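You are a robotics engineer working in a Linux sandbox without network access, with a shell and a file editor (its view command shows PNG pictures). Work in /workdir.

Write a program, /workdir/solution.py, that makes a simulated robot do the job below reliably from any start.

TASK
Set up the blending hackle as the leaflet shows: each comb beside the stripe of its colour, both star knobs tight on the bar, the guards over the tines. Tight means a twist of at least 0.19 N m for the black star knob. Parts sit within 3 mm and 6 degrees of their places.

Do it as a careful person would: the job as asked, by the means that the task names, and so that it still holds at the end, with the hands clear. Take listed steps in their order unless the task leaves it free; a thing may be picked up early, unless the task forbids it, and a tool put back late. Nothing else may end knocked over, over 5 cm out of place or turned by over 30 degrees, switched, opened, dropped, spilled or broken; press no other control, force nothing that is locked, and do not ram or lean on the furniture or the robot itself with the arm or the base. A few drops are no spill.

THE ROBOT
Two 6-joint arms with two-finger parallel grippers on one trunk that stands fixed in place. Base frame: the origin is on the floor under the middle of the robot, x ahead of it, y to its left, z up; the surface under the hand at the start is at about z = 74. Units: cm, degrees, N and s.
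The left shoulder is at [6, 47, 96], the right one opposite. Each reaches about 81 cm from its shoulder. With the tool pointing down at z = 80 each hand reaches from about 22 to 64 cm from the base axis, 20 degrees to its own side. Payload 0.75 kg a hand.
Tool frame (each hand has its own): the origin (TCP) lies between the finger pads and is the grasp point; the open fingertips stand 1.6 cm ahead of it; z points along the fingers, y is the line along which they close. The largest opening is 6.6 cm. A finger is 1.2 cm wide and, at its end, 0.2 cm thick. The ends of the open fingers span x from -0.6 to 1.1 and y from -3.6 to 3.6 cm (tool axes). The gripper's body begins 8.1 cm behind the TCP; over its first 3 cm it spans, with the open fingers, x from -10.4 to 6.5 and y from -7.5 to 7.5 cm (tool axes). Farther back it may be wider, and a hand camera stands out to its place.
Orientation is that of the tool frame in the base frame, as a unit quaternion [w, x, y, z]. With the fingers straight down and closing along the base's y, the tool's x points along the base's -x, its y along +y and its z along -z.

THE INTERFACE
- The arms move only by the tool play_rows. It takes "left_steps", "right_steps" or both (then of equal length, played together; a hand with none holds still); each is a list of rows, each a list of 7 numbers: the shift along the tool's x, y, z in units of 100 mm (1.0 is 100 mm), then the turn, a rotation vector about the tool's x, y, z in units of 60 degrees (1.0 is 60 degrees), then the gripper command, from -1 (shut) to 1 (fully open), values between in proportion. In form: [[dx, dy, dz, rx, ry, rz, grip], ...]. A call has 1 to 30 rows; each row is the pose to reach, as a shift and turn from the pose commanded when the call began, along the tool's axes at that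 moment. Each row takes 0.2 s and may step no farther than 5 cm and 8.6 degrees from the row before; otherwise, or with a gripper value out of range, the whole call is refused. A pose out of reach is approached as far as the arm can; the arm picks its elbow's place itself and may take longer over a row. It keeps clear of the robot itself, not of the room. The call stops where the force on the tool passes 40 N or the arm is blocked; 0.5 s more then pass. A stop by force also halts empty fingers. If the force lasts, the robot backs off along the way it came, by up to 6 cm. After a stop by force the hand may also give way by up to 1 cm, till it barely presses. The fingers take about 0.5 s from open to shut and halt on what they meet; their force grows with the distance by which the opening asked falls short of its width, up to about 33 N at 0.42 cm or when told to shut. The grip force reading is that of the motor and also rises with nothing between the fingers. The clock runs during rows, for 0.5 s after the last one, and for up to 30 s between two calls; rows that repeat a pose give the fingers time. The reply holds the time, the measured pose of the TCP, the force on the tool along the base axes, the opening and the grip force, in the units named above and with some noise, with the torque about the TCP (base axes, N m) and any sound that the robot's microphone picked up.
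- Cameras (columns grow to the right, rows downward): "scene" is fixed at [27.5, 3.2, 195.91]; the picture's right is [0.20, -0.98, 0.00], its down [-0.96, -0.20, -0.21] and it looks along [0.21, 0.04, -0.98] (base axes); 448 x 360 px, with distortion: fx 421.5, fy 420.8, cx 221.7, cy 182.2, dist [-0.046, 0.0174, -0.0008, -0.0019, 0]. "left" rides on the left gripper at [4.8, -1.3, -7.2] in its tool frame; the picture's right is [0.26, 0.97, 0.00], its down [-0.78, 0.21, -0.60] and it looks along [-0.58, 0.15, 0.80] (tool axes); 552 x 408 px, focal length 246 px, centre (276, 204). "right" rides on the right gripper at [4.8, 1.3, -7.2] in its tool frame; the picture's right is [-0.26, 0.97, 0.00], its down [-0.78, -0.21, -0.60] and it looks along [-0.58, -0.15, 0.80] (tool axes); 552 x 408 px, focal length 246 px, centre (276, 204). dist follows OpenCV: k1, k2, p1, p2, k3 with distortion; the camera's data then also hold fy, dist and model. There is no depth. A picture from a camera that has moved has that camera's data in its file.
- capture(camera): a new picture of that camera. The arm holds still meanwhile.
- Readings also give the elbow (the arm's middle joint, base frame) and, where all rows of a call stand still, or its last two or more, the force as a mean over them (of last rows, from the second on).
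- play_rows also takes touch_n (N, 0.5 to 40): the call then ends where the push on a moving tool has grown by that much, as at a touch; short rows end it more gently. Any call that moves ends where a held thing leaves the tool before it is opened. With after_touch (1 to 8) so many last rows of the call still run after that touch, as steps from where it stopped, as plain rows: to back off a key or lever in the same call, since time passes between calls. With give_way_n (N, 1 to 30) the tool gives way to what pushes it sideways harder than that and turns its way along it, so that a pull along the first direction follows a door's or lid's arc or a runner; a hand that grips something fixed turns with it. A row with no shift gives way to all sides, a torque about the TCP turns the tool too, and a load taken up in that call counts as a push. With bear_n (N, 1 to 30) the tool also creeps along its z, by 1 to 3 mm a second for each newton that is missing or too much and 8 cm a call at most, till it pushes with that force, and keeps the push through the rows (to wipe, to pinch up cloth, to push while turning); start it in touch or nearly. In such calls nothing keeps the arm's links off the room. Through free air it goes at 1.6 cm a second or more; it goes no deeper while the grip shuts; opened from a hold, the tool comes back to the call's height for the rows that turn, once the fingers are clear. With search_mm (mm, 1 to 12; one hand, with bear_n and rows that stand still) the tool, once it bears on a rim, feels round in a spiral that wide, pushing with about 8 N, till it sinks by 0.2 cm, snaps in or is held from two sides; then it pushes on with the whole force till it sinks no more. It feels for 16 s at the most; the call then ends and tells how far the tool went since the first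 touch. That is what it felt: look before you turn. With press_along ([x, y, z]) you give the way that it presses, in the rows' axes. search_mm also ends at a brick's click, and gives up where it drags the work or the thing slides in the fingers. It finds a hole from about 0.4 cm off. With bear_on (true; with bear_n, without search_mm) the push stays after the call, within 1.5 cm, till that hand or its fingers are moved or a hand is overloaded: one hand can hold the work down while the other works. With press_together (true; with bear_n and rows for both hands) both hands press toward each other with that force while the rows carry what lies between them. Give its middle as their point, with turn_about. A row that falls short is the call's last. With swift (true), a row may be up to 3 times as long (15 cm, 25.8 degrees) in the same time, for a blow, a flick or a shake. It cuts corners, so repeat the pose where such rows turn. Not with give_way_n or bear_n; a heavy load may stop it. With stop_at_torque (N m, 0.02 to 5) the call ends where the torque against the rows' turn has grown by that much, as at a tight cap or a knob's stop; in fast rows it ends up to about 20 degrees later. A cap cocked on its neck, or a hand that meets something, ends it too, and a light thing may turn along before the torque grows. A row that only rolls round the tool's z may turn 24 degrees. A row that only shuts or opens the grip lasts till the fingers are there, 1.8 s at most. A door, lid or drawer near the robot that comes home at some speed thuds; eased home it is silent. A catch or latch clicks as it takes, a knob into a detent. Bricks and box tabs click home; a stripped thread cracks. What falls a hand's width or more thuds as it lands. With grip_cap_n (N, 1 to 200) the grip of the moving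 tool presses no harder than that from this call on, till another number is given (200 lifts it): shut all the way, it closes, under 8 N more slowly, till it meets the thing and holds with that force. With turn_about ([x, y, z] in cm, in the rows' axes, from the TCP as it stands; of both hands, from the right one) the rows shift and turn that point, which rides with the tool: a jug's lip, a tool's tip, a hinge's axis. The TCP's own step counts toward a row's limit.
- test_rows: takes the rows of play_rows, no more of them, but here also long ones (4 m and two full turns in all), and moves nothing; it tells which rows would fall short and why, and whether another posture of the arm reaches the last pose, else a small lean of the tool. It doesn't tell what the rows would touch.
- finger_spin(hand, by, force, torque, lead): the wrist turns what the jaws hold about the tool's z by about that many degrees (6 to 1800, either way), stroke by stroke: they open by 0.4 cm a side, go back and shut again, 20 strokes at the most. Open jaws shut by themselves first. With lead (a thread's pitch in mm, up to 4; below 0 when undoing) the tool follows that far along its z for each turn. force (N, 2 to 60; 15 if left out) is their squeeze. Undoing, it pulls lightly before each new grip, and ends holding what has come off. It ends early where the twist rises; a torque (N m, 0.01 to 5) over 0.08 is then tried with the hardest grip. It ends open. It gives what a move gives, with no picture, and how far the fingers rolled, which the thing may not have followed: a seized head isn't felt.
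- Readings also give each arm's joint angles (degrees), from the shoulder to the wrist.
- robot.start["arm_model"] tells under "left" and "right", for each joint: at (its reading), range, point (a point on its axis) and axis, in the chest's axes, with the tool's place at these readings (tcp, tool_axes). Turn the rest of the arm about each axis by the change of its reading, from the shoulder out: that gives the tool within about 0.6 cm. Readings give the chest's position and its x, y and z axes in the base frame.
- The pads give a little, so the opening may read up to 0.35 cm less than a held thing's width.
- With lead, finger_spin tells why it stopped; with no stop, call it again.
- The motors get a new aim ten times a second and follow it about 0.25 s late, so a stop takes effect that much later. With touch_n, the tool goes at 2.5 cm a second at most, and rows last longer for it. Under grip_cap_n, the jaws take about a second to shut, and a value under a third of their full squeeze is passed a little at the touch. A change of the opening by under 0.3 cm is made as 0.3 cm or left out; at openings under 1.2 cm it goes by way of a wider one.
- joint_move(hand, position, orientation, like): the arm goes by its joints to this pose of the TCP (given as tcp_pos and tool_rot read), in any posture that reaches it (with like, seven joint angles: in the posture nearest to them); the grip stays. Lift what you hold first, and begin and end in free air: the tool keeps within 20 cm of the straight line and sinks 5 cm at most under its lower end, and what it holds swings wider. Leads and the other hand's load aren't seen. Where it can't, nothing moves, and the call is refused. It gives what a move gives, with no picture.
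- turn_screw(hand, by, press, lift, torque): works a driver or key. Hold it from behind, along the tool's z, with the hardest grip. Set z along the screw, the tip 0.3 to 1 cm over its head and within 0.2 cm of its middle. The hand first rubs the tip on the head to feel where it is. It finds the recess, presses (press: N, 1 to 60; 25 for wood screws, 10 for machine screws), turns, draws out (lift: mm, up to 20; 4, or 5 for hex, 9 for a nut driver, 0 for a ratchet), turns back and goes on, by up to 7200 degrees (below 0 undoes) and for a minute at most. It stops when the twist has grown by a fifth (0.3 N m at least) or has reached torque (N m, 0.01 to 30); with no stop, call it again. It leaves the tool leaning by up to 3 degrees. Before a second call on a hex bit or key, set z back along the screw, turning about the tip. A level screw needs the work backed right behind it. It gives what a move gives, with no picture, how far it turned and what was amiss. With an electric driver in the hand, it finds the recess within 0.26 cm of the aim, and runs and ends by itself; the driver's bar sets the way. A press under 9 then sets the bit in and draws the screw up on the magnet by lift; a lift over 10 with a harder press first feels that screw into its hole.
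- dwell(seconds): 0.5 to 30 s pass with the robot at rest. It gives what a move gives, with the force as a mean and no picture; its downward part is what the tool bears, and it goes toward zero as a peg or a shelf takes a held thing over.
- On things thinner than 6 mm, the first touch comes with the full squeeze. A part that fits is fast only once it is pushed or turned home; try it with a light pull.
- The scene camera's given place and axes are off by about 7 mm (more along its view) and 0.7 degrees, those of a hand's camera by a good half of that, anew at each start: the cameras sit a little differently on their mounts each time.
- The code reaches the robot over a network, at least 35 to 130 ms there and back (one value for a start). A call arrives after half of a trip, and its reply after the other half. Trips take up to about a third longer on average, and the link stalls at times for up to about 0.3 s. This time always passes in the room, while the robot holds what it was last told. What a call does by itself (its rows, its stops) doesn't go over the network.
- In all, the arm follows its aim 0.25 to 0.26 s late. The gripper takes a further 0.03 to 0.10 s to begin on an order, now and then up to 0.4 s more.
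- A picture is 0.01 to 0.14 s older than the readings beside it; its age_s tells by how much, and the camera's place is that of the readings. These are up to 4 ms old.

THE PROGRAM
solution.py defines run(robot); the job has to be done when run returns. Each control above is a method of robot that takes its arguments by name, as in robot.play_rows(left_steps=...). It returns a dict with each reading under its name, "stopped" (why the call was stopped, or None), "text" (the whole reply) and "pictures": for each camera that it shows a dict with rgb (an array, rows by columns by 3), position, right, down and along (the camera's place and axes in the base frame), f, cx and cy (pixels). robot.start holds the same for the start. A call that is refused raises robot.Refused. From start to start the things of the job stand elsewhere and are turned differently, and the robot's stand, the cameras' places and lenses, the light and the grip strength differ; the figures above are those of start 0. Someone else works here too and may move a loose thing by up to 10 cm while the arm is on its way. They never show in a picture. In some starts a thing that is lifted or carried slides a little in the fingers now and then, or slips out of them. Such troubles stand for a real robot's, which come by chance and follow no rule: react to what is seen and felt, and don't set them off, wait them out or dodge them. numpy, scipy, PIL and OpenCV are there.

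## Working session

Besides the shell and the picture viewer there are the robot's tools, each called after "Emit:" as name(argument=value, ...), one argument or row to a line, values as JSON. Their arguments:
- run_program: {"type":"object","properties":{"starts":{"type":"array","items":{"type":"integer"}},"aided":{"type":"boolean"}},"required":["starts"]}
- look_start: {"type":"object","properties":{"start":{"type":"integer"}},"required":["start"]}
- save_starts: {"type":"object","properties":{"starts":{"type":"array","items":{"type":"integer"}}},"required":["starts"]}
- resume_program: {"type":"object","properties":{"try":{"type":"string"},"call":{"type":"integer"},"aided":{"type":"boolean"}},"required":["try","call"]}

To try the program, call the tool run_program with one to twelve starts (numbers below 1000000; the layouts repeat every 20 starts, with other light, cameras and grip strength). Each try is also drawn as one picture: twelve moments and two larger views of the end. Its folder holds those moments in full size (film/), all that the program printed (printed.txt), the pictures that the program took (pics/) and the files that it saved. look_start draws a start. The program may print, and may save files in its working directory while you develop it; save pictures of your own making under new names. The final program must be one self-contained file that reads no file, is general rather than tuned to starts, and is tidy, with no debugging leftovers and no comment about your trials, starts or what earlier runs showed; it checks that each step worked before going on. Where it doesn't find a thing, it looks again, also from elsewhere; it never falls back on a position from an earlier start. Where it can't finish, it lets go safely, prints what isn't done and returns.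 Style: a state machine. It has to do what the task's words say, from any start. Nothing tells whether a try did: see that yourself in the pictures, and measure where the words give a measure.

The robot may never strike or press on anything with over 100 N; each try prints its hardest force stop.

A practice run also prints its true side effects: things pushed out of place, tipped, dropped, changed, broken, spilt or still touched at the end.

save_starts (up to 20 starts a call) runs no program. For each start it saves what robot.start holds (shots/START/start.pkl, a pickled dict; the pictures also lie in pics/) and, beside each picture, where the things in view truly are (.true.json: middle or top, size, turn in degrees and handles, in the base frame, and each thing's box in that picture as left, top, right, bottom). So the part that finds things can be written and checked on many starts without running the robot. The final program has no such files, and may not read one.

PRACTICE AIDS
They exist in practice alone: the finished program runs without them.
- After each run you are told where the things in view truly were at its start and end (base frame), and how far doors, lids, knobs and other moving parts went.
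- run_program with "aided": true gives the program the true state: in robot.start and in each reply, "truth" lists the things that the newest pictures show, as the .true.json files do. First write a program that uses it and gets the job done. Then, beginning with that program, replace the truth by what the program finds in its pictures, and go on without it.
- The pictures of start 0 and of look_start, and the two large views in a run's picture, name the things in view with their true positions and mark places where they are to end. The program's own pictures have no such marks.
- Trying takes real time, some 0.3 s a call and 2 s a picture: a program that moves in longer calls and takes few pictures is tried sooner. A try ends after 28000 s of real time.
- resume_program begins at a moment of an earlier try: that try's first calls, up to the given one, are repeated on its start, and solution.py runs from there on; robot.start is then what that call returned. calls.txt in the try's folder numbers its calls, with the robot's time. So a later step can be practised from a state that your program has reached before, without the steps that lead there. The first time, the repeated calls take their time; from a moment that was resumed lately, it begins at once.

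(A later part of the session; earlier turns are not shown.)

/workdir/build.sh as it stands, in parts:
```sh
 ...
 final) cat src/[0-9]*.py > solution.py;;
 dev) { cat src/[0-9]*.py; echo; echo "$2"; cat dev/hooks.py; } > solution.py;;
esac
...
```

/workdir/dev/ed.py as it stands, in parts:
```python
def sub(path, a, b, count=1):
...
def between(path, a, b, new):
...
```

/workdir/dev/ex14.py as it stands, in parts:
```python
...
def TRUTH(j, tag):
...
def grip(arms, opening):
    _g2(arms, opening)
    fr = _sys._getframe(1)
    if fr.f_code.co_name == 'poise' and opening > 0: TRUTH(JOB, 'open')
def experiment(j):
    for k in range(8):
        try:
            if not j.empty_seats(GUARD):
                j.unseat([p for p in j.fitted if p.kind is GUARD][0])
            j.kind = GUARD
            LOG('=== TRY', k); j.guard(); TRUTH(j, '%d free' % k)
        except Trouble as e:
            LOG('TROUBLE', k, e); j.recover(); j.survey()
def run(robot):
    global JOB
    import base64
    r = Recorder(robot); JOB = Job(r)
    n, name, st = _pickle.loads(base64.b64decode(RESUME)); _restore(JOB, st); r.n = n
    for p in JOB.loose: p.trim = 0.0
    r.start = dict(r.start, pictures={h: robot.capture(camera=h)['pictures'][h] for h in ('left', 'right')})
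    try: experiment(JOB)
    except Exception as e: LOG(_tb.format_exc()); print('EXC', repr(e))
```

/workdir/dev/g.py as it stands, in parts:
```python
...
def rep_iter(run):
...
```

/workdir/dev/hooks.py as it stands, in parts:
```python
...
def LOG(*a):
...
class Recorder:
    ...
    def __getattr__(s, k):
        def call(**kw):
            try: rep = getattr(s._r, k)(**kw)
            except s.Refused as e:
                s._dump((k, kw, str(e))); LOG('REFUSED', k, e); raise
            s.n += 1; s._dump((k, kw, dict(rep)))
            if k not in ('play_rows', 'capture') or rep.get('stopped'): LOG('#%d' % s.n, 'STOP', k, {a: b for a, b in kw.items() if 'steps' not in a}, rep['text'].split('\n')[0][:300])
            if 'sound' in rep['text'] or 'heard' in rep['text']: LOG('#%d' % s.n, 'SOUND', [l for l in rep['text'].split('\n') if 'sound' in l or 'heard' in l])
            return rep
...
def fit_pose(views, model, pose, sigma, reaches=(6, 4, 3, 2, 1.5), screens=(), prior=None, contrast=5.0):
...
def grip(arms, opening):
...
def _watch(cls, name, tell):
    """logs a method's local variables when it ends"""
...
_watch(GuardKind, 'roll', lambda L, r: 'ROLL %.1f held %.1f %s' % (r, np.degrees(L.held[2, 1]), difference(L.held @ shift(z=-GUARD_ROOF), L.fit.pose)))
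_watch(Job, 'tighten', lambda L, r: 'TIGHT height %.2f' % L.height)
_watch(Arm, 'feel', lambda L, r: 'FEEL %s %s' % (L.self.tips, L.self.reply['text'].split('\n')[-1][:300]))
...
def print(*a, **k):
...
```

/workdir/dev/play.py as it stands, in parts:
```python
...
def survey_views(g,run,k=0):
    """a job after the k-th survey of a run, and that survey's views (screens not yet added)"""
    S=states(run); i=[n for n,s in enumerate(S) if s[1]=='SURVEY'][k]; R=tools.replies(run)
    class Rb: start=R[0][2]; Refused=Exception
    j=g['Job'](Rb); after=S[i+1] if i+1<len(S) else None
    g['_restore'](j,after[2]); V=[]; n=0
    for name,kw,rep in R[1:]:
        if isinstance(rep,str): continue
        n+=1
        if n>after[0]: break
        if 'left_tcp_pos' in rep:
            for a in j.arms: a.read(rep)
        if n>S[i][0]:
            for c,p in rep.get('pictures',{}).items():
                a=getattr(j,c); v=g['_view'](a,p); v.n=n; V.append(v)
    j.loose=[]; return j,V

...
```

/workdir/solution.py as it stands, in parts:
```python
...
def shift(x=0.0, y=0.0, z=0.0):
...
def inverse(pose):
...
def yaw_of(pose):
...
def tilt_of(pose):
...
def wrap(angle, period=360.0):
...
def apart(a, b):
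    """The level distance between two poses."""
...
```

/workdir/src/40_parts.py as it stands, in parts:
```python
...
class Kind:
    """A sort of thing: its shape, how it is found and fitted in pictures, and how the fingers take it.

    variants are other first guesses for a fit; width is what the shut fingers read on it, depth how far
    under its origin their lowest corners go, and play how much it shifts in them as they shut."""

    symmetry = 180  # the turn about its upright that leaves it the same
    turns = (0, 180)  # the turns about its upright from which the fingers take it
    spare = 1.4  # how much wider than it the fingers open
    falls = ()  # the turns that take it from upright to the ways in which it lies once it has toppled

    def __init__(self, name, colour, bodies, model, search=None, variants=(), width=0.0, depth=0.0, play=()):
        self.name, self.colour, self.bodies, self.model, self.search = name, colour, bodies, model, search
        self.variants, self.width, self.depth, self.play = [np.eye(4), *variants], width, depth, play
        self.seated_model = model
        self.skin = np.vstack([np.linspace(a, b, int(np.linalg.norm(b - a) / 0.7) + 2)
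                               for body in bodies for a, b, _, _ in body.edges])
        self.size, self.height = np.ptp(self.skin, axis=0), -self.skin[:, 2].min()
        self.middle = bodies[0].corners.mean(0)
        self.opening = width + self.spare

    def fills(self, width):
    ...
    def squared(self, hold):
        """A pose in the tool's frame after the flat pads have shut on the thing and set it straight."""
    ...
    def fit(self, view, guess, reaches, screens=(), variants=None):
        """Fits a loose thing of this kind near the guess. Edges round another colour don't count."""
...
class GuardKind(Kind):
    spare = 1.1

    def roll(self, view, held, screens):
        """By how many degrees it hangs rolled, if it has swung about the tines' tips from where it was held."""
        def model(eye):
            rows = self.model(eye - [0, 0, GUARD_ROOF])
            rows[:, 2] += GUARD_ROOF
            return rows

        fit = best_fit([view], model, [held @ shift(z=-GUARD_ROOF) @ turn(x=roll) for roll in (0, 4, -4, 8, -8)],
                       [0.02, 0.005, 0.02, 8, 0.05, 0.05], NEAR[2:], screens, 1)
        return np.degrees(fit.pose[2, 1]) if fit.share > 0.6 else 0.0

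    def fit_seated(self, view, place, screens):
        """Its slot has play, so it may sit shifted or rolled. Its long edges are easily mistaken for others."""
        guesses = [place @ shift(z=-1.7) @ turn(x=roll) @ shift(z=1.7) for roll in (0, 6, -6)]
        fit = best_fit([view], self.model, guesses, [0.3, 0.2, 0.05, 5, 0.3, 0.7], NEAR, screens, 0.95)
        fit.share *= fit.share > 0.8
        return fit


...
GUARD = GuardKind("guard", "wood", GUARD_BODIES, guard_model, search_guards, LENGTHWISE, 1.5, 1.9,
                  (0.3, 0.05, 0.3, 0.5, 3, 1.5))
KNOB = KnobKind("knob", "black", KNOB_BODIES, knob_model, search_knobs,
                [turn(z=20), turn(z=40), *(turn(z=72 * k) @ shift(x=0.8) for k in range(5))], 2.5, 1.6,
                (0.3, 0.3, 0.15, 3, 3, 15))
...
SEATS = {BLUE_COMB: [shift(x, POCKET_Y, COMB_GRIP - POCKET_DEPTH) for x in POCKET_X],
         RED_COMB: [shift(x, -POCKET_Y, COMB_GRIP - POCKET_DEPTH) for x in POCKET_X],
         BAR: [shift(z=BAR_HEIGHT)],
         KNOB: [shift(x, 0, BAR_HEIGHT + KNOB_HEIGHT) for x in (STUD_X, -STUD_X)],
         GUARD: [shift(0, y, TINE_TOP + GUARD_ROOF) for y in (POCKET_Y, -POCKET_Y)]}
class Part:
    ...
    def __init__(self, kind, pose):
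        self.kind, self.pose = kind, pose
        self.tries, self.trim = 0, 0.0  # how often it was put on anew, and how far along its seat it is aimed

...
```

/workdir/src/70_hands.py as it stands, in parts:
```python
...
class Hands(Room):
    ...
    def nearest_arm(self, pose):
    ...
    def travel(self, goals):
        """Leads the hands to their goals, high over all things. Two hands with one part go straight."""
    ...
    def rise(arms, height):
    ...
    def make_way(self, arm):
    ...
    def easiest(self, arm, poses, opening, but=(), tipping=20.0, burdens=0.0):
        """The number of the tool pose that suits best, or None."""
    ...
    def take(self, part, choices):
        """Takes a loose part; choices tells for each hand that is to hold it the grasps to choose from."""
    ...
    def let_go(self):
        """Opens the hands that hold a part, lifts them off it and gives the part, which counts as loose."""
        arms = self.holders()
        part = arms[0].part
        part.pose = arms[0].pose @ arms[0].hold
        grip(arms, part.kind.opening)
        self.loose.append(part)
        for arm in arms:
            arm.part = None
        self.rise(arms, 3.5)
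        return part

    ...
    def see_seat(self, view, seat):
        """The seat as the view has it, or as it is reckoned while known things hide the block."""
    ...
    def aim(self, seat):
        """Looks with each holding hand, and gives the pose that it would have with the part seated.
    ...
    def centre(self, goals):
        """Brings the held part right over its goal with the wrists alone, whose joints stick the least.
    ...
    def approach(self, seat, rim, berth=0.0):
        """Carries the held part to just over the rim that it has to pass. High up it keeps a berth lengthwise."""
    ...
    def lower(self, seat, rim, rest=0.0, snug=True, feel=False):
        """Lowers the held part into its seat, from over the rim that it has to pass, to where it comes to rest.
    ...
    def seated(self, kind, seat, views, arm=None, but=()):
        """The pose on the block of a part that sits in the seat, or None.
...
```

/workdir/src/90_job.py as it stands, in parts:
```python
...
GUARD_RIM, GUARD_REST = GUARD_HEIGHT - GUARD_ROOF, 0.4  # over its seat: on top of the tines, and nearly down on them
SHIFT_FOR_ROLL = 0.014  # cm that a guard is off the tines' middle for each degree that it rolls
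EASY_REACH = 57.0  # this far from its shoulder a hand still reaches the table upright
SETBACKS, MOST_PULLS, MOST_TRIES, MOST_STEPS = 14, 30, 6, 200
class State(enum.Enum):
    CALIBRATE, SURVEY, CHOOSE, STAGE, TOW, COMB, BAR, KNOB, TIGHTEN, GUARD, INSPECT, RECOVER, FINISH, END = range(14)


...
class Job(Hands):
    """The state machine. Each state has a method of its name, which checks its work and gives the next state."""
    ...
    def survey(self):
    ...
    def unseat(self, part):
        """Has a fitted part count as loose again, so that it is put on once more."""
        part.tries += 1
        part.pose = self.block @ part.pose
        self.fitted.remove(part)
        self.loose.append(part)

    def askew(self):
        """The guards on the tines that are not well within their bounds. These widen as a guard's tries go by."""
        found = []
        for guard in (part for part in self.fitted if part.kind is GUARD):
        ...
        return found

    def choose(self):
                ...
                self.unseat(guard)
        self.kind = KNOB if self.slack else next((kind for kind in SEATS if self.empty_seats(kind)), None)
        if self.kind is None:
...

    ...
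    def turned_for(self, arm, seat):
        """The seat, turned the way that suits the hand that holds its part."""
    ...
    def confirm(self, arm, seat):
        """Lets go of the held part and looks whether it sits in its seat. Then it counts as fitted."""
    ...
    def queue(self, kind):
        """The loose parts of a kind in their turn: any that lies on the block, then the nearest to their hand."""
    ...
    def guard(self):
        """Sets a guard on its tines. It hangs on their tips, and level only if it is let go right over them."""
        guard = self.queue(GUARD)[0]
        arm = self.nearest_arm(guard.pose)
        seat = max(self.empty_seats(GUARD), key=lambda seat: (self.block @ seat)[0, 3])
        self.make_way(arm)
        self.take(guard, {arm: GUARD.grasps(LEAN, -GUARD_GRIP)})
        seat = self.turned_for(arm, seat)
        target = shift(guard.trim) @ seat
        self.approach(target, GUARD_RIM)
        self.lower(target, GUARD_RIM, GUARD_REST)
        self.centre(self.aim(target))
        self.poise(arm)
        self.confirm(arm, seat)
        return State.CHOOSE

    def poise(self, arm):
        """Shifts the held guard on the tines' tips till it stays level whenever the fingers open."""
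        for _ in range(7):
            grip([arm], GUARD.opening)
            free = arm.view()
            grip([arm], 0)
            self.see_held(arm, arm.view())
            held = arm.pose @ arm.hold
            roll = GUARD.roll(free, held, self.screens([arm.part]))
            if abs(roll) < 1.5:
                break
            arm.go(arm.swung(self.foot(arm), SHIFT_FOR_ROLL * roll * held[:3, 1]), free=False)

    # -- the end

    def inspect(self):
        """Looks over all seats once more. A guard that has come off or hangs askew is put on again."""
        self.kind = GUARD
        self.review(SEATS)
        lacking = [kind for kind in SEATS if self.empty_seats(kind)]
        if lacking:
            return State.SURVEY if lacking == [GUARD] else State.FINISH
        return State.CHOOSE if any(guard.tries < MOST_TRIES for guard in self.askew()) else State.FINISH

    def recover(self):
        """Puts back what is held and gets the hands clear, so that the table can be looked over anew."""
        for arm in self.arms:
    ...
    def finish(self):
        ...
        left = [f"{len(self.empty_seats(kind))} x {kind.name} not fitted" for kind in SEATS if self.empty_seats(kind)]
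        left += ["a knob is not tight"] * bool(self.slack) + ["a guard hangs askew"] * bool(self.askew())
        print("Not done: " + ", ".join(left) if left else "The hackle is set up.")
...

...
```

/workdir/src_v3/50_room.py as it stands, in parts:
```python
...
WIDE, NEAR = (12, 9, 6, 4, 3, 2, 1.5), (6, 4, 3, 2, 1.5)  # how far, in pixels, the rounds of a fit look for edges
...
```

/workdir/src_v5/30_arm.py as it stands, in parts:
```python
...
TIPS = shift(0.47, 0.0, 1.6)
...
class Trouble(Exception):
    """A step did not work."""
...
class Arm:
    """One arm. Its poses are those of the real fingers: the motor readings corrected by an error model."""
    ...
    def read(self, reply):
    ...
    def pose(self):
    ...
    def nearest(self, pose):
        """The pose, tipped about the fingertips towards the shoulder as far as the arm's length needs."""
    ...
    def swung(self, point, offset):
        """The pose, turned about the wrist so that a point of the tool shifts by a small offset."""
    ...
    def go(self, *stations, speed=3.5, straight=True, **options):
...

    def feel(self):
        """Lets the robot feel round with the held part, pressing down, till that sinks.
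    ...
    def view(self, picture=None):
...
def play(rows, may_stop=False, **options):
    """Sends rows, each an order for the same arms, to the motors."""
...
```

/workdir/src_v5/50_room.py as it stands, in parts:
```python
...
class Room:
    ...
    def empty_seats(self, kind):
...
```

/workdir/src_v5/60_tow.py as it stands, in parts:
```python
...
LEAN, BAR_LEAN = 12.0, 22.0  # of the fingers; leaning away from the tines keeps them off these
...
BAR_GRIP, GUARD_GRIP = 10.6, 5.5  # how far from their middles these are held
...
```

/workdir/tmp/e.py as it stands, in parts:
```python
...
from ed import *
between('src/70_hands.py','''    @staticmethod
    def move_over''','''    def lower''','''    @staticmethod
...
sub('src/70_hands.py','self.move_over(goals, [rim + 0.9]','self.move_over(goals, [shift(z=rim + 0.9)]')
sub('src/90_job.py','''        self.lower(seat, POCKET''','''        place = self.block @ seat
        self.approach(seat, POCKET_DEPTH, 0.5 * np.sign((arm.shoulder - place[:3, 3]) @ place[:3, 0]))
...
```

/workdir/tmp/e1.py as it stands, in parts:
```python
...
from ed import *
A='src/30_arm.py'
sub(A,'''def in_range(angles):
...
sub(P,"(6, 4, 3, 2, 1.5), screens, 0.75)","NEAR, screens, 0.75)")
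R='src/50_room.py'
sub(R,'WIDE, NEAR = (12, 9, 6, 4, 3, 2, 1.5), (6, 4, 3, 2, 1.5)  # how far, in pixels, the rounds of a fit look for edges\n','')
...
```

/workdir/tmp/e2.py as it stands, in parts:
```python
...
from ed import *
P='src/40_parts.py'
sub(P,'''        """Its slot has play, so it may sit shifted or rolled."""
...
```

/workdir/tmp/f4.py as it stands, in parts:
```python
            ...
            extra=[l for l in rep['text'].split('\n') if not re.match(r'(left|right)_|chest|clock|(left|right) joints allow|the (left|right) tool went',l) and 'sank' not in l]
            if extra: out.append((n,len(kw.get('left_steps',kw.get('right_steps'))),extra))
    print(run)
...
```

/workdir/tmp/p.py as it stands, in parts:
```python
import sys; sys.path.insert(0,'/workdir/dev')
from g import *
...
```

View /workdir/tmp/a.png

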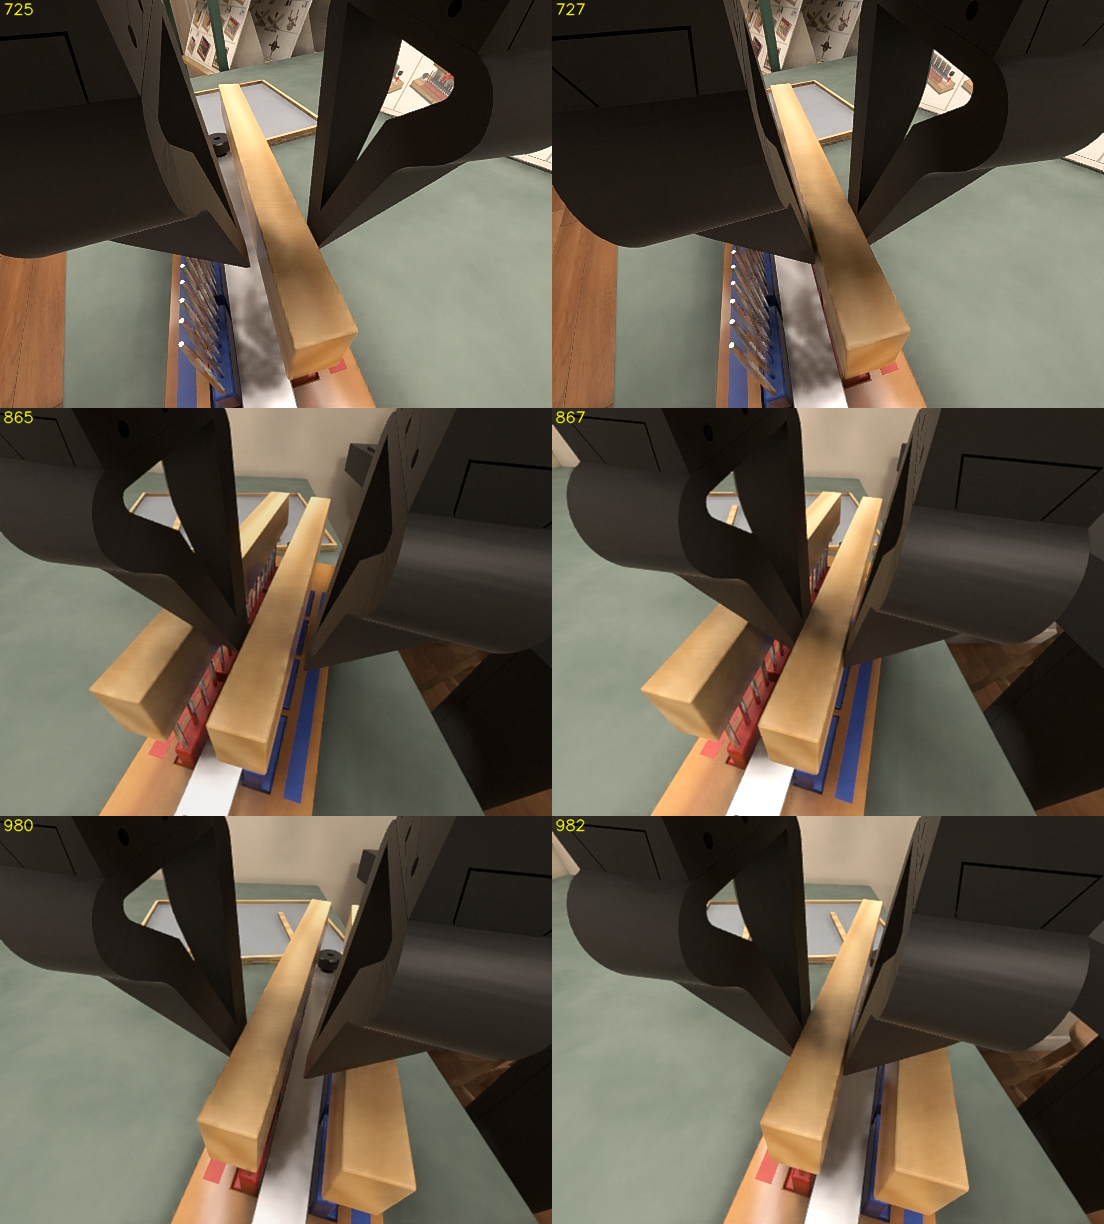

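```bash
cd /workdir; python - <<'E'
import sys; sys.path.insert(0,'/workdir/dev')
from ed import *
P,H,J,R,T,A='src/40_parts.py','src/70_hands.py','src/90_job.py','src/50_room.py','src/60_tow.py','src/30_arm.py'
sub(P,'''        self.opening = width + self.spare
''','''        self.opening, self.release = width + 1.4, width + self.spare
''')
sub(P,'# how much wider than it the fingers open','# how much wider than it the fingers open to let go')
sub(P,'    spare = 1.1\n','    spare = 0.8\n')
sub(P,'[0.02, 0.005, 0.02, 8, 0.05, 0.05]','[0.03, 0.005, 0.05, 8, 0.2, 0.05]')
sub(P,'''        return np.degrees(fit.pose[2, 1]) if fit.share > 0.6 else 0.0
''','''        return np.degrees(fit.pose[2, 1])
''')
sub(P,'''self.tries, self.trim = 0, 0.0  # how often it was put on anew, and how far along its seat it is aimed''','''self.tries = 0  # how often it was adjusted''')
sub(H,'grip(arms, part.kind.opening)','grip(arms, part.kind.release)')
sub(A,'''    def feel(self):''','''    def nudge(self, point):
        """Brings the fingertips right over a point close by. The wrist's order is led on till its joints follow."""
        for _ in range(8):
            offset = (point - self.tips) * [1, 1, 0]
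            if np.linalg.norm(offset) < 0.02:
                break
            play([{self: self.aim @ inverse(self.pose) @ self.swung(TIPS[:3, 3], offset)}])

    def feel(self):''')
sub(J,'TIGHTEN, GUARD, INSPECT, RECOVER, FINISH, END = range(14)','TIGHTEN, GUARD, ADJUST = range(11)\n    INSPECT, RECOVER, FINISH, END = range(11, 15)')
sub(J,'''        part.tries += 1
        part.pose = self.block''','''        part.pose = self.block''')
between(J,'''    def askew(self):''','''        self.kind = KNOB if''','''    def askew(self, tries=MOST_TRIES):
        """The guards on the tines, tried less often than this, that are not well within their bounds."""
        return [part for part in self.fitted if part.kind is GUARD and part.tries < tries and (
            abs(part.pose[0, 3]) > 0.17 + 0.01 * part.tries
            or np.hypot(tilt_of(part.pose), wrap(yaw_of(part.pose), 180)) > 3.5 + 0.2 * part.tries)]

    def choose(self):
        if self.askew():
            return State.ADJUST
''')
between(J,'''        """Sets a guard on its tines.''','''    # -- the end''','''        guard = self.queue(GUARD)[0]
        arm = self.nearest_arm(guard.pose)
        seat = max(self.empty_seats(GUARD), key=lambda seat: (self.block @ seat)[0, 3])
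        self.make_way(arm)
        self.take(guard, {arm: GUARD.grasps(LEAN, -GUARD_GRIP)})
        seat = self.turned_for(arm, seat)
        self.approach(seat, GUARD_RIM)
        self.lower(seat, GUARD_RIM, GUARD_REST)
        self.centre(self.aim(seat))
        self.confirm(arm, seat)
        return State.CHOOSE

    def adjust(self):
        """Shifts a guard on the tips of its tines, which it hangs on, till it stays level when the fingers open."""
        guard = self.askew()[0]
        guard.tries += 1
        seat = min(SEATS[GUARD], key=lambda seat: apart(seat, guard.pose))
        arm = self.nearest_arm(self.block @ seat)
        grasps = GUARD.grasps(LEAN, -GUARD_GRIP, LIGHT_DEPTH)
        best = self.easiest(arm, [self.block @ seat @ grasp for grasp in grasps], GUARD.opening, [guard])
        if best is None:
            raise Trouble("the fingers can't get at the guard")
        self.make_way(arm)
        arm.opening = GUARD.opening
        self.travel({arm: arm.nearest(shift(z=2.5) @ self.block @ seat @ grasps[best])})
        place = self.see_seat(arm.view(), seat)
        goal = arm.nearest(place @ grasps[best])
        arm.go(shift(z=1.2) @ goal, speed=0.8)
        arm.nudge((goal @ TIPS)[:3, 3])
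        arm.go(goal, speed=0.4)
        held, screens = place @ shift(guard.pose[0, 3]), self.screens([guard])
        point = (goal @ TIPS)[:3, 3] + (place[:3, 0] @ (arm.tips - (goal @ TIPS)[:3, 3]) - guard.pose[0, 3]) * place[:3, 0]
        for _ in range(6):
            grip([arm], 0)
            hold = GUARD.squared(inverse(arm.pose) @ held)
            arm.nudge(point)
            held = fit_pose([arm.view()], GUARD.model, arm.pose @ hold, GUARD.play, NEAR, screens).pose
            point = arm.tips
            grip([arm], GUARD.opening)
            roll = GUARD.roll(arm.view(), held, screens)
            if abs(roll) < 1.5:
                break
            point = point + SHIFT_FOR_ROLL * roll * held[:3, 1]
        self.rise([arm], 2.5)
        guard.pose = self.seated(GUARD, seat, [], arm)
        if guard.pose is None:
            guard.pose = seat
            raise Trouble("the guard does not sit in its place")
        return State.CHOOSE

''')
sub(J,'''        return State.CHOOSE if any(guard.tries < MOST_TRIES for guard in self.askew()) else State.FINISH''','''        return State.ADJUST if self.askew() else State.FINISH''')
sub(J,'bool(self.askew())','bool(self.askew(np.inf))')
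sub(J,'SHIFT_FOR_ROLL =','LIGHT_DEPTH = 0.9  # the fingers shift a guard by its top, and so keep off the other one\nSHIFT_FOR_ROLL =')
sub('dev/hooks.py',"_watch(Job, 'tighten'","_watch(Arm, 'nudge', lambda L, r: 'NUDGE %d tip %s miss %s' % (L._, L.self.tips, L.self.tips - L.point))\n_watch(Job, 'tighten'")
sub('dev/ex14.py',"'poise' and","'adjust' and")
between('dev/ex14.py','def experiment','def run','''def experiment(j):
    j.kind = GUARD
    for k in range(10):
        try:
            LOG('=== TRY', k)
            if j.empty_seats(GUARD) and k in (0, 2): j.guard()
            else:
                G = [p for p in j.fitted if p.kind is GUARD]; p = G[k % len(G)]; p.tries = 0
                old = Job.askew; Job.askew = lambda s, t=0: [p]
                try: j.adjust()
                finally: Job.askew = old
            TRUTH(j, '%d free' % k)
        except Trouble as e:
            LOG('TROUBLE', k, e); j.recover(); j.survey()
''')
sub('dev/ex14.py',"    for p in JOB.loose: p.trim = 0.0\n","")
E
./build.sh dev "" && cat dev/ex14.py >> solution.py && python dev/res.py 028_start216 694 >> solution.py && python -m py_compile solution.py; python -m pyflakes solution.py 2>/dev/null | head
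```

```text
(no output)
```

Emit:
resume_program(
  try="028_start216",
  call=694,
  aided=true,
)

```text
start 216: the program ran to its end; ended at 1788 s after 562 calls; force stops 0; side effects: none; picture: runs/030_start216/film.png
truly, at the start (base frame, cm): hackle block middle [47.6, 3.4, 76.8], turned 15.0 degrees; fine blue comb middle [60.6, 39.8, 79.2], turned 145.0 degrees; fine blue comb middle [45.3, 35.5, 79.2], turned 175.0 degrees; fine blue comb middle [42.0, 26.2, 79.2], turned 111.0 degrees; fine blue comb middle [57.9, 27.1, 79.2], turned 159.0 degrees; coarse red comb middle [56.6, 33.3, 79.2], turned -99.0 degrees; coarse red comb middle [54.1, 38.5, 79.2], turned -1.0 degrees; coarse red comb middle [49.9, 24.5, 79.2], turned 166.0 degrees; coarse red comb middle [33.9, 34.9, 79.2], turned 129.0 degrees; clamp bar middle [46.4, -21.6, 75.9], turned 7.0 degrees; tine guard middle [48.8, -27.6, 76.6], turned 5.0 degrees; tine guard middle [47.7, -33.0, 76.6], turned 7.0 degrees; black star knob middle [33.1, -43.0, 75.5], turned -5.0 degrees; black star knob middle [50.2, -40.4, 75.5], turned 45.0 degrees; hackle bar tray middle [47.4, -30.0, 74.6], turned -83.0 degrees; hackle comb tray middle [47.7, 34.4, 74.6], turned -97.0 degrees
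truly, at the end (base frame, cm): hackle block middle [40.4, 3.6, 76.8], turned 73.0 degrees; fine blue comb middle [39.5, 6.2, 81.0], turned 73.0 degrees; fine blue comb middle [36.9, -2.3, 81.0], turned 73.0 degrees; fine blue comb middle [38.1, 1.9, 81.0], turned 73.0 degrees; fine blue comb middle [40.8, 10.5, 81.0], turned 73.0 degrees; coarse red comb middle [44.0, 9.5, 81.0], turned -107.0 degrees; coarse red comb middle [41.4, 1.0, 81.0], turned -107.0 degrees; coarse red comb middle [40.1, -3.3, 81.0], turned 73.0 degrees; clamp bar middle [40.5, 3.7, 78.2], turned 73.0 degrees; tine guard middle [38.8, 3.9, 85.0], turned 73.0 degrees; tine guard middle [42.0, 2.9, 85.0], turned 73.0 degrees; black star knob middle [44.0, 15.3, 79.7], turned -161.0 degrees; black star knob middle [36.9, -8.1, 79.7], turned 150.0 degrees; hackle comb tray middle [47.7, 34.4, 74.6], turned -97.0 degrees; hackle bar tray middle [47.4, -30.0, 74.6], turned -83.0 degrees
```

```bash
cd /workdir; grep "=== TRY\|ROLL\|TRUTH\|CONFIRM\|TROUBLE\|!!!\|EXC\|real time\|NUDGE" runs/030_start216/log.txt | sed "s/  */ /g; s/\[ /[/g; s/('hackle[^)]*),\? *//; s/'tine g', //g; s/, 85.0//g; s/.*NUDGE/  N/; s/TRUTH open #[0-9]*/T/; s/ roll #[0-9]*//; s/ held.*//; s/share //" | cut -c1-110 | tr '\n' '|' | sed 's/|=== /\n== /g; s/|  N/\n  N/g' | cut -c1-260 | head -90
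```

```text
=== TRY 0| seated #728r 0.97 n 186 CONFIRM guard True shares [0.97] views 1 [0.05 -0.25 -0.05 6.97 -0.24 0.15]|TRUTH 0 free #729 [([48.8, -27.6, 76.6], 5.0, 0), ([42.2, 3.2], 73.0, 8)]
== TRY 1
  N 7 tip [43.18 8.07 86.46] miss [0.06 -0. 0.95]
  N 7 tip [43.13 7.97 85.53] miss [0.03 -0.01 0.02]|T [([48.8, -27.6, 76.6], 5.0, 0), ([42.1, 3.1], 74.0, 5)]|l 0.87 n 142 ROLL 2.6
  N 5 tip [43.11 7.96 85.47] miss [0.01 -0.01 -0.06]|T [([48.8, -27.6, 76.6], 5.0, 0), ([42.1, 3.1], 73.0, 3)]|l 0.88 n 144 ROLL 2.0
  N 5 tip [43.09 7.97 85.47] miss [0.01 -0.01 -0. ]|T [([48.8, -27.6, 76.6], 5.0, 0), ([42.1, 3.1], 73.0, 3)]|l 0.84 n 137 ROLL 1.2| seated #778l 0.95 n 152 CONFIRM guard True shares [0.95] views 1 [-0.05 -0.13 -0.06 2.02 0.16 0.1 ]|TRUTH 1 free #779 [([48.8, 
== TRY 2| seated #804r 0.93 n 178 CONFIRM guard True shares [0.93] views 1 [-0.02 0.11 -0.04 -7.78 -0.01 0.09]|TRUTH 2 free #805 [([38.9, 4.1], 73.0, 7), ([42.1, 3.1], 73.0, 3)]
== TRY 3
  N 5 tip [39.89 9.1 86.68] miss [-0. -0. 1.2]
  N 7 tip [39.89 9.1 85.48] miss [-0. -0. 0.]|T [([38.9, 4.1], 73.0, 4), ([42.1, 3.1], 73.0, 4)]|l 0.79 n 135 ROLL 8.9
  N 7 tip [39.76 9.17 85.5 ] miss [-0.01 0.04 0.02]|T [([38.8, 4.2], 73.0, 9), ([42.1, 3.1], 73.0, 4)]|l 0.94 n 150 ROLL -4.7
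  N 7 tip [39.73 9.18 85.43] miss [-0.09 0.03 -0.07]|T [([38.8, 4.1], 74.0, 5), ([42.1, 3.1], 73.0, 4)]|l 0.71 n 116 ROLL 4.6
  N 7 tip [39.64 9.36 85.42] miss [-0.03 0.16 -0.01]|T [([38.8, 4.3], 73.0, 10), ([42.1, 3.1], 73.0, 4)]|l 0.89 n 144 ROLL -3.0
  N 7 tip [39.71 9.37 85.29] miss [0.03 0.02 -0.13]|T [([38.8, 4.3], 73.0, 10), ([42.1, 3.1], 73.0, 6)]|l 0.67 n 107 ROLL -1.9
  N 7 tip [39.6 9.18 85.22] miss [-0.13 -0.18 -0.07]|T [([38.8, 4.4], 73.0, 11), ([42.1, 3.1], 73.0, 2)]|l 0.80 n 129 ROLL -4.0| seated #896l 0.96 n 151 CONFIRM guard True shares [0.96] views 1 [0.17 0.31 -0.09 -11.07 0.09 -0.06]|TRUTH 3 free #897 [([38.8, 4.4
== TRY 4
  N 7 tip [43.15 8.01 86.48] miss [-0.01 -0.05 0.99]
  N 7 tip [43.04 8.12 85.44] miss [-0.13 0.04 -0.06]|T [([38.8, 4.4], 73.0, 11), ([42.0, 3.2], 73.0, 6)]|l 0.93 n 150 ROLL -2.6
  N 7 tip [43.15 8.15 85.43] miss [0.07 0.04 -0.01]|T [([38.8, 4.4], 73.0, 11), ([42.1, 3.2], 73.0, 0)]|l 0.83 n 135 ROLL -0.1| seated #938l 0.97 n 156 CONFIRM guard True shares [0.97] views 1 [0.04 -0.05 -0.06 -0.24 0.25 0.08]|TRUTH 4 free #939 [([38.8, 4.4],
== TRY 5
  N 7 tip [39.81 9.02 86.72] miss [-0.11 -0.11 1.22]
  N 7 tip [39.75 8.88 85.62] miss [-0.12 -0.06 0.12]|T [([38.8, 4.1], 73.0, 4), ([42.1, 3.2], 73.0, 1)]|l 0.86 n 139 ROLL -2.4
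  N 4 tip [39.79 8.86 85.61] miss [0. -0.02 -0.01]|T [([38.8, 4.0], 73.0, 3), ([42.1, 3.2], 73.0, 1)]|l 0.94 n 152 ROLL 3.7
  N 7 tip [39.8 8.73 85.66] miss [0.07 -0.15 0.05]|T [([38.8, 3.9], 74.0, 4), ([42.1, 3.2], 73.0, 1)]|l 0.88 n 143 ROLL 5.1
  N 7 tip [39.72 8.78 85.64] miss [-0.02 0.03 -0.02]|T [([38.7, 3.9], 74.0, 3), ([42.1, 3.2], 73.0, 1)]|l 0.85 n 138 ROLL -2.4
  N 7 tip [39.77 8.79 85.62] miss [0.01 0.02 -0.02]|T [([38.7, 3.9], 73.0, 0), ([42.1, 3.2], 73.0, 1)]|l 0.82 n 133 ROLL 1.7
  N 7 tip [39.83 8.78 85.63] miss [0.09 -0.01 0. ]|T [([38.8, 3.9], 74.0, 4), ([42.1, 3.2], 73.0, 1)]|l 0.92 n 150 ROLL 5.2| seated #1028l 0.95 n 150 CONFIRM guard True shares [0.95] views 1 [-0.03 -0.09 0.02 3.2 0.26 0.42]|TRUTH 5 free #1029 [([38.8, 3.9], 74
== TRY 6
  N 7 tip [43.15 8.03 86.63] miss [-0.01 -0.05 1.15]
  N 7 tip [43.12 8.03 85.54] miss [-0.02 0.02 0.06]|T [([38.8, 3.9], 74.0, 5), ([42.1, 3.2], 73.0, 4)]|l 0.48 n 83 ROLL 12.2
  N 7 tip [43.02 8.04 85.53] miss [0.06 -0.04 -0.01]|T [([38.8, 3.9], 74.0, 5), ([42.0, 3.1], 73.0, 3)]|l 0.72 n 116 ROLL 1.4| seated #1070l 0.96 n 161 CONFIRM guard True shares [0.96] views 1 [-0.06 0.02 -0.08 -3.43 0.24 -0.24]|TRUTH 6 free #1071 [([38.8, 3.9
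== TRY 7
  N 1 tip [39.91 9.08 86.78] miss [0. -0.02 1.29]
  N 3 tip [39.9 9.08 85.53] miss [-0.01 -0.02 0.04]|T [([38.7, 3.9], 73.0, 5), ([42.0, 3.1], 73.0, 3)]|l 0.80 n 132 ROLL 2.5
  N 7 tip [39.8 9.21 85.36] miss [-0.06 0.12 -0.16]|T [([38.7, 3.9], 74.0, 1), ([42.0, 3.1], 73.0, 3)]|l 0.83 n 136 ROLL 0.5| seated #1100l 0.95 n 152 CONFIRM guard True shares [0.95] views 1 [0.08 -0.18 0.02 6.07 0.37 0.48]|TRUTH 7 free #1101 [([38.7, 3.9], 7
== TRY 8
  N 7 tip [43.12 8. 86.5 ] miss [-0.02 -0.07 0.96]
  N 7 tip [43.13 8.12 85.59] miss [-0.03 -0. 0.04]|T [([38.7, 3.9], 74.0, 1), ([42.1, 3.1], 73.0, 3)]|l 0.49 n 84 ROLL 11.4
  N 7 tip [43.04 8.09 85.58] miss [0.06 -0.08 -0.01]|T [([38.7, 3.9], 74.0, 1), ([42.0, 3.0], 73.0, 4)]|l 0.42 n 67 ROLL -3.2
  N 0 tip [43.08 8.08 85.61] miss [-0. 0.01 0.03]|T [([38.7, 3.9], 74.0, 1), ([42.0, 2.9], 73.0, 3)]|l 0.80 n 130 ROLL -2.3
  N 7 tip [43.07 8.04 85.51] miss [-0.04 -0.04 -0.1 ]|T [([38.7, 3.9], 74.0, 1), ([42.0, 2.9], 73.0, 2)]|l 0.90 n 145 ROLL -1.2| seated #1160l 0.95 n 159 CONFIRM guard True shares [0.95] views 1 [-0.31 -0.04 -0.07 -2.21 0.23 0.11]|TRUTH 8 free #1161 [([38.7, 3
== TRY 9
  N 7 tip [39.94 9.09 86.53] miss [0.02 -0.02 1.04]
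  N 7 tip [39.91 9.04 85.51] miss [0.03 0.04 0.02]|T [([38.8, 3.9], 73.0, 7), ([42.0, 2.9], 73.0, 1)]|l 0.76 n 125 ROLL 4.6
  N 7 tip [39.86 9.07 85.53] miss [0.01 0.01 0.01]|T [([38.7, 3.9], 74.0, 4), ([42.0, 2.9], 73.0, 1)]|l 0.75 n 123 ROLL 2.6
  N 7 tip [39.84 9.07 85.52] miss [0.01 -0.01 -0.01]|T [([38.7, 3.9], 73.0, 6), ([42.0, 2.9], 73.0, 1)]|l 0.75 n 122 ROLL -11.5
  N 7 tip [39.94 9.05 85.5 ] miss [-0.05 0.03 -0.02]|T [([38.7, 3.9], 73.0, 1), ([42.0, 2.9], 73.0, 1)]|l 0.77 n 124 ROLL 3.4
  N 7 tip [40.06 9.01 85.52] miss [0.16 -0.05 0.02]|T [([38.7, 3.9], 73.0, 2), ([42.0, 2.9], 73.0, 1)]|l 0.74 n 120 ROLL -13.8
  N 7 tip [40.28 8.94 85.53] miss [0.04 -0.01 0.02]|T [([38.8, 3.9], 73.0, 10), ([42.0, 2.9], 73.0, 1)]|l 0.66 n 107 ROLL -3.2| seated #1253l 0.93 n 150 CONFIRM guard True shares [0.93] views 1 [-0.06 -0.46 -0.04 14.31 0.23 -0.31]|TRUTH 9 free #1254 [([38.8, 3
```

```bash
cd /workdir; grep "TRUTH . free\|CONFIRM" runs/030_start216/log.txt | sed "s/  */ /g; s/\[ /[/g; s/('hackle[^)]*),\? *//; s/'tine g', //g; s/, 85.0//g; s/.*views 1//" | paste - - | cut -c1-150; cat > tmp/p.py <<'E'
import sys; sys.path.insert(0,'/workdir/dev')
from g import *
class Rb: pass
a=None
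for n,k,kw,rep in rep_iter('030_start216'):
    m=n+694
    if a is None:
        Rb.start=rep; a=Arm(Rb,'left')
    if k=='play_rows' and 'left_steps' in kw and 842<=m<=880:
        old=a.angles; oldt=a.tips; a.read(rep); r=np.array(kw['left_steps'][-1])
        print(m,'%.1f'%rep['clock'],'row',r[:3]*10,r[3:6]*60,'g%.1f'%r[6],'| d ang',a.angles-old,'dtip',a.tips-oldt)
    elif 'left_tcp_pos' in rep: a.read(rep)
E
python tmp/p.py | sed 's/  */ /g; s/\[ /[/g'
```

```text
 [0.05 -0.25 -0.05 6.97 -0.24 0.15]	TRUTH 0 free #729 [([48.8, -27.6, 76.6], 5.0, 0), ([42.2, 3.2], 73.0, 8)]
 [-0.05 -0.13 -0.06 2.02 0.16 0.1 ]	TRUTH 1 free #779 [([48.8, -27.6, 76.6], 5.0, 0), ([42.1, 3.1], 73.0, 3)]
 [-0.02 0.11 -0.04 -7.78 -0.01 0.09]	TRUTH 2 free #805 [([38.9, 4.1], 73.0, 7), ([42.1, 3.1], 73.0, 3)]
 [0.17 0.31 -0.09 -11.07 0.09 -0.06]	TRUTH 3 free #897 [([38.8, 4.4], 73.0, 11), ([42.1, 3.1], 73.0, 2)]
 [0.04 -0.05 -0.06 -0.24 0.25 0.08]	TRUTH 4 free #939 [([38.8, 4.4], 73.0, 11), ([42.1, 3.2], 73.0, 0)]
 [-0.03 -0.09 0.02 3.2 0.26 0.42]	TRUTH 5 free #1029 [([38.8, 3.9], 74.0, 4), ([42.1, 3.2], 73.0, 1)]
 [-0.06 0.02 -0.08 -3.43 0.24 -0.24]	TRUTH 6 free #1071 [([38.8, 3.9], 74.0, 5), ([42.0, 3.1], 73.0, 3)]
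 [0.08 -0.18 0.02 6.07 0.37 0.48]	TRUTH 7 free #1101 [([38.7, 3.9], 74.0, 1), ([42.0, 3.1], 73.0, 3)]
 [-0.31 -0.04 -0.07 -2.21 0.23 0.11]	TRUTH 8 free #1161 [([38.7, 3.9], 74.0, 1), ([42.0, 2.9], 73.0, 2)]
 [-0.06 -0.46 -0.04 14.31 0.23 -0.31]	TRUTH 9 free #1254 [([38.8, 3.9], 73.0, 10), ([42.0, 2.9], 73.0, 1)]
842 1468.2 row [0. 0. 0.] [0. 0. 0.] g-1.0 | d ang [-0.02 0.01 0.04 0.06 -0.07 -0.17] dtip [0. 0. -0.03]
843 1469.0 row [0. 0.11 -0. ] [-0.31 0.01 0.01] g-1.0 | d ang [0.03 0.01 -0. -0.08 -0.09 0.12] dtip [0.03 -0.02 -0. ]
844 1469.8 row [0.01 0.07 -0. ] [-0.21 0.04 0. ] g-1.0 | d ang [0.03 -0.03 0.06 -0.06 -0.08 0.04] dtip [0.01 0.01 -0. ]
845 1470.6 row [0. 0.07 -0. ] [-0.19 0.01 0. ] g-1.0 | d ang [-0.04 -0.01 0.03 0.17 -0.38 -0.09] dtip [0.11 -0.05 -0.01]
846 1471.4 row [0.02 -0.04 -0. ] [0.13 0.06 -0. ] g-1.0 | d ang [-0. 0.03 -0.05 0. 0.02 -0. ] dtip [0.01 -0.01 0. ]
847 1472.2 row [0.03 -0.06 -0. ] [0.16 0.07 -0. ] g-1.0 | d ang [-0.01 -0.01 0.02 -0. -0.01 -0.01] dtip [-0.01 -0. 0. ]
848 1473.0 row [0.03 -0.05 -0. ] [0.14 0.08 -0. ] g-1.0 | d ang [0.02 0. 0.01 -0.05 -0. 0.02] dtip [-0. -0. -0.]
849 1473.7 row [0.03 -0.05 -0. ] [0.13 0.09 -0. ] g-1.0 | d ang [-0.02 -0.07 0.09 -0.02 0.24 -0.25] dtip [-0.12 0.06 0.01]
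850 1474.5 row [0. 0.08 -0. ] [-0.22 0.01 0. ] g-1.0 | d ang [0.02 -0.02 0.04 -0.07 -0. 0.05] dtip [-0.01 0.01 -0. ]
852 1476.2 row [0. 0. 0.] [0. 0. 0.] g-0.1 | d ang [-0.02 0.01 -0.04 0.02 0.14 0.01] dtip [-0.03 0.01 0.01]
855 1477.6 row [0. 0. 0.] [0. 0. 0.] g-1.0 | d ang [-0.01 -0. 0.01 0.05 -0.18 -0.07] dtip [0.05 -0.03 -0. ]
856 1478.4 row [0.01 -0.08 -0. ] [0.24 0.03 -0.01] g-1.0 | d ang [-0. 0.01 -0. -0.01 0.06 0.41] dtip [-0.02 0.01 -0.01]
857 1479.2 row [0.01 -0.06 -0. ] [0.19 0.02 -0. ] g-1.0 | d ang [-0.01 0.06 -0.06 -0.09 0.11 -0.18] dtip [-0.05 -0.02 -0.02]
858 1480.0 row [0.04 -0.03 -0. ] [0.09 0.1 -0. ] g-1.0 | d ang [0.01 0.02 -0.04 0. 0.07 0.01] dtip [-0. 0.01 0. ]
859 1480.8 row [0.03 -0.03 -0. ] [0.08 0.08 -0. ] g-1.0 | d ang [-0. -0. 0. 0.01 -0. -0.05] dtip [-0. 0. 0.]
860 1481.5 row [0.03 -0.03 -0. ] [0.08 0.08 -0. ] g-1.0 | d ang [0. 0. 0. 0. 0. 0.] dtip [0. 0. 0.]
861 1482.3 row [0.03 -0.03 -0. ] [0.08 0.08 -0. ] g-1.0 | d ang [-0.01 -0.01 0.02 -0. -0.01 -0.01] dtip [-0.01 -0. -0. ]
862 1483.1 row [0.03 -0.02 -0. ] [0.05 0.08 -0. ] g-1.0 | d ang [0.01 0.02 -0.03 0.01 0.07 -0.01] dtip [-0. 0.01 0. ]
863 1483.9 row [0.02 -0.01 -0. ] [0.04 0.06 -0. ] g-1.0 | d ang [-0.03 -0.07 0.03 0.44 0.37 -0.28] dtip [-0.04 0.18 0.01]
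865 1485.2 row [0. 0. 0.] [0. 0. 0.] g-0.1 | d ang [-0.03 0.03 0.03 -0.01 0.38 0.19] dtip [-0.15 0.09 -0.05]
868 1486.6 row [0. 0. 0.] [0. 0. 0.] g-1.0 | d ang [0.18 0.06 -0.08 0.01 -0.25 0.04] dtip [0.22 0.03 -0.01]
869 1487.4 row [-0.12 0.01 -0. ] [-0.03 -0.33 0. ] g-1.0 | d ang [0.01 -0.02 0.03 -0.01 -0.06 0.02] dtip [0.01 -0. -0. ]
870 1488.2 row [-0.12 -0. -0. ] [0. -0.34 -0. ] g-1.0 | d ang [0.07 0.03 -0.04 -0.16 0.02 0.15] dtip [0.02 -0. -0. ]
871 1489.0 row [-0.12 -0.02 -0. ] [0.05 -0.34 -0. ] g-1.0 | d ang [0.07 0.05 0.05 -0.42 -0.27 0.18] dtip [0.01 -0.1 -0.04]
872 1489.7 row [-0.03 -0.05 -0. ] [0.15 -0.09 -0. ] g-1.0 | d ang [0.05 0.03 -0.01 -0.17 0.07 0.35] dtip [-0.02 -0. -0.01]
873 1490.5 row [-0.02 -0.03 -0. ] [0.09 -0.07 -0. ] g-1.0 | d ang [-0. -0. 0.01 0. -0.01 -0.08] dtip [-0. 0. -0.]
874 1491.3 row [-0.02 -0.03 -0. ] [0.09 -0.07 -0. ] g-1.0 | d ang [0.03 0. 0.02 -0.07 -0. 0.06] dtip [-0. 0.01 -0.01]
875 1492.1 row [-0.03 -0.03 -0. ] [0.08 -0.09 -0. ] g-1.0 | d ang [0. 0. 0. 0. 0. 0.] dtip [0. 0. 0.]
876 1492.9 row [-0.03 -0.03 -0. ] [0.08 -0.09 -0. ] g-1.0 | d ang [-0.01 0.02 -0.03 0.01 0.05 -0.02] dtip [-0.01 0. -0.01]
878 1494.6 row [0. 0. 0.] [0. 0. 0.] g-0.1 | d ang [-0.43 0.03 -0.01 -0.56 0.29 -0.02] dtip [-0.49 -0.34 0.01]
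```

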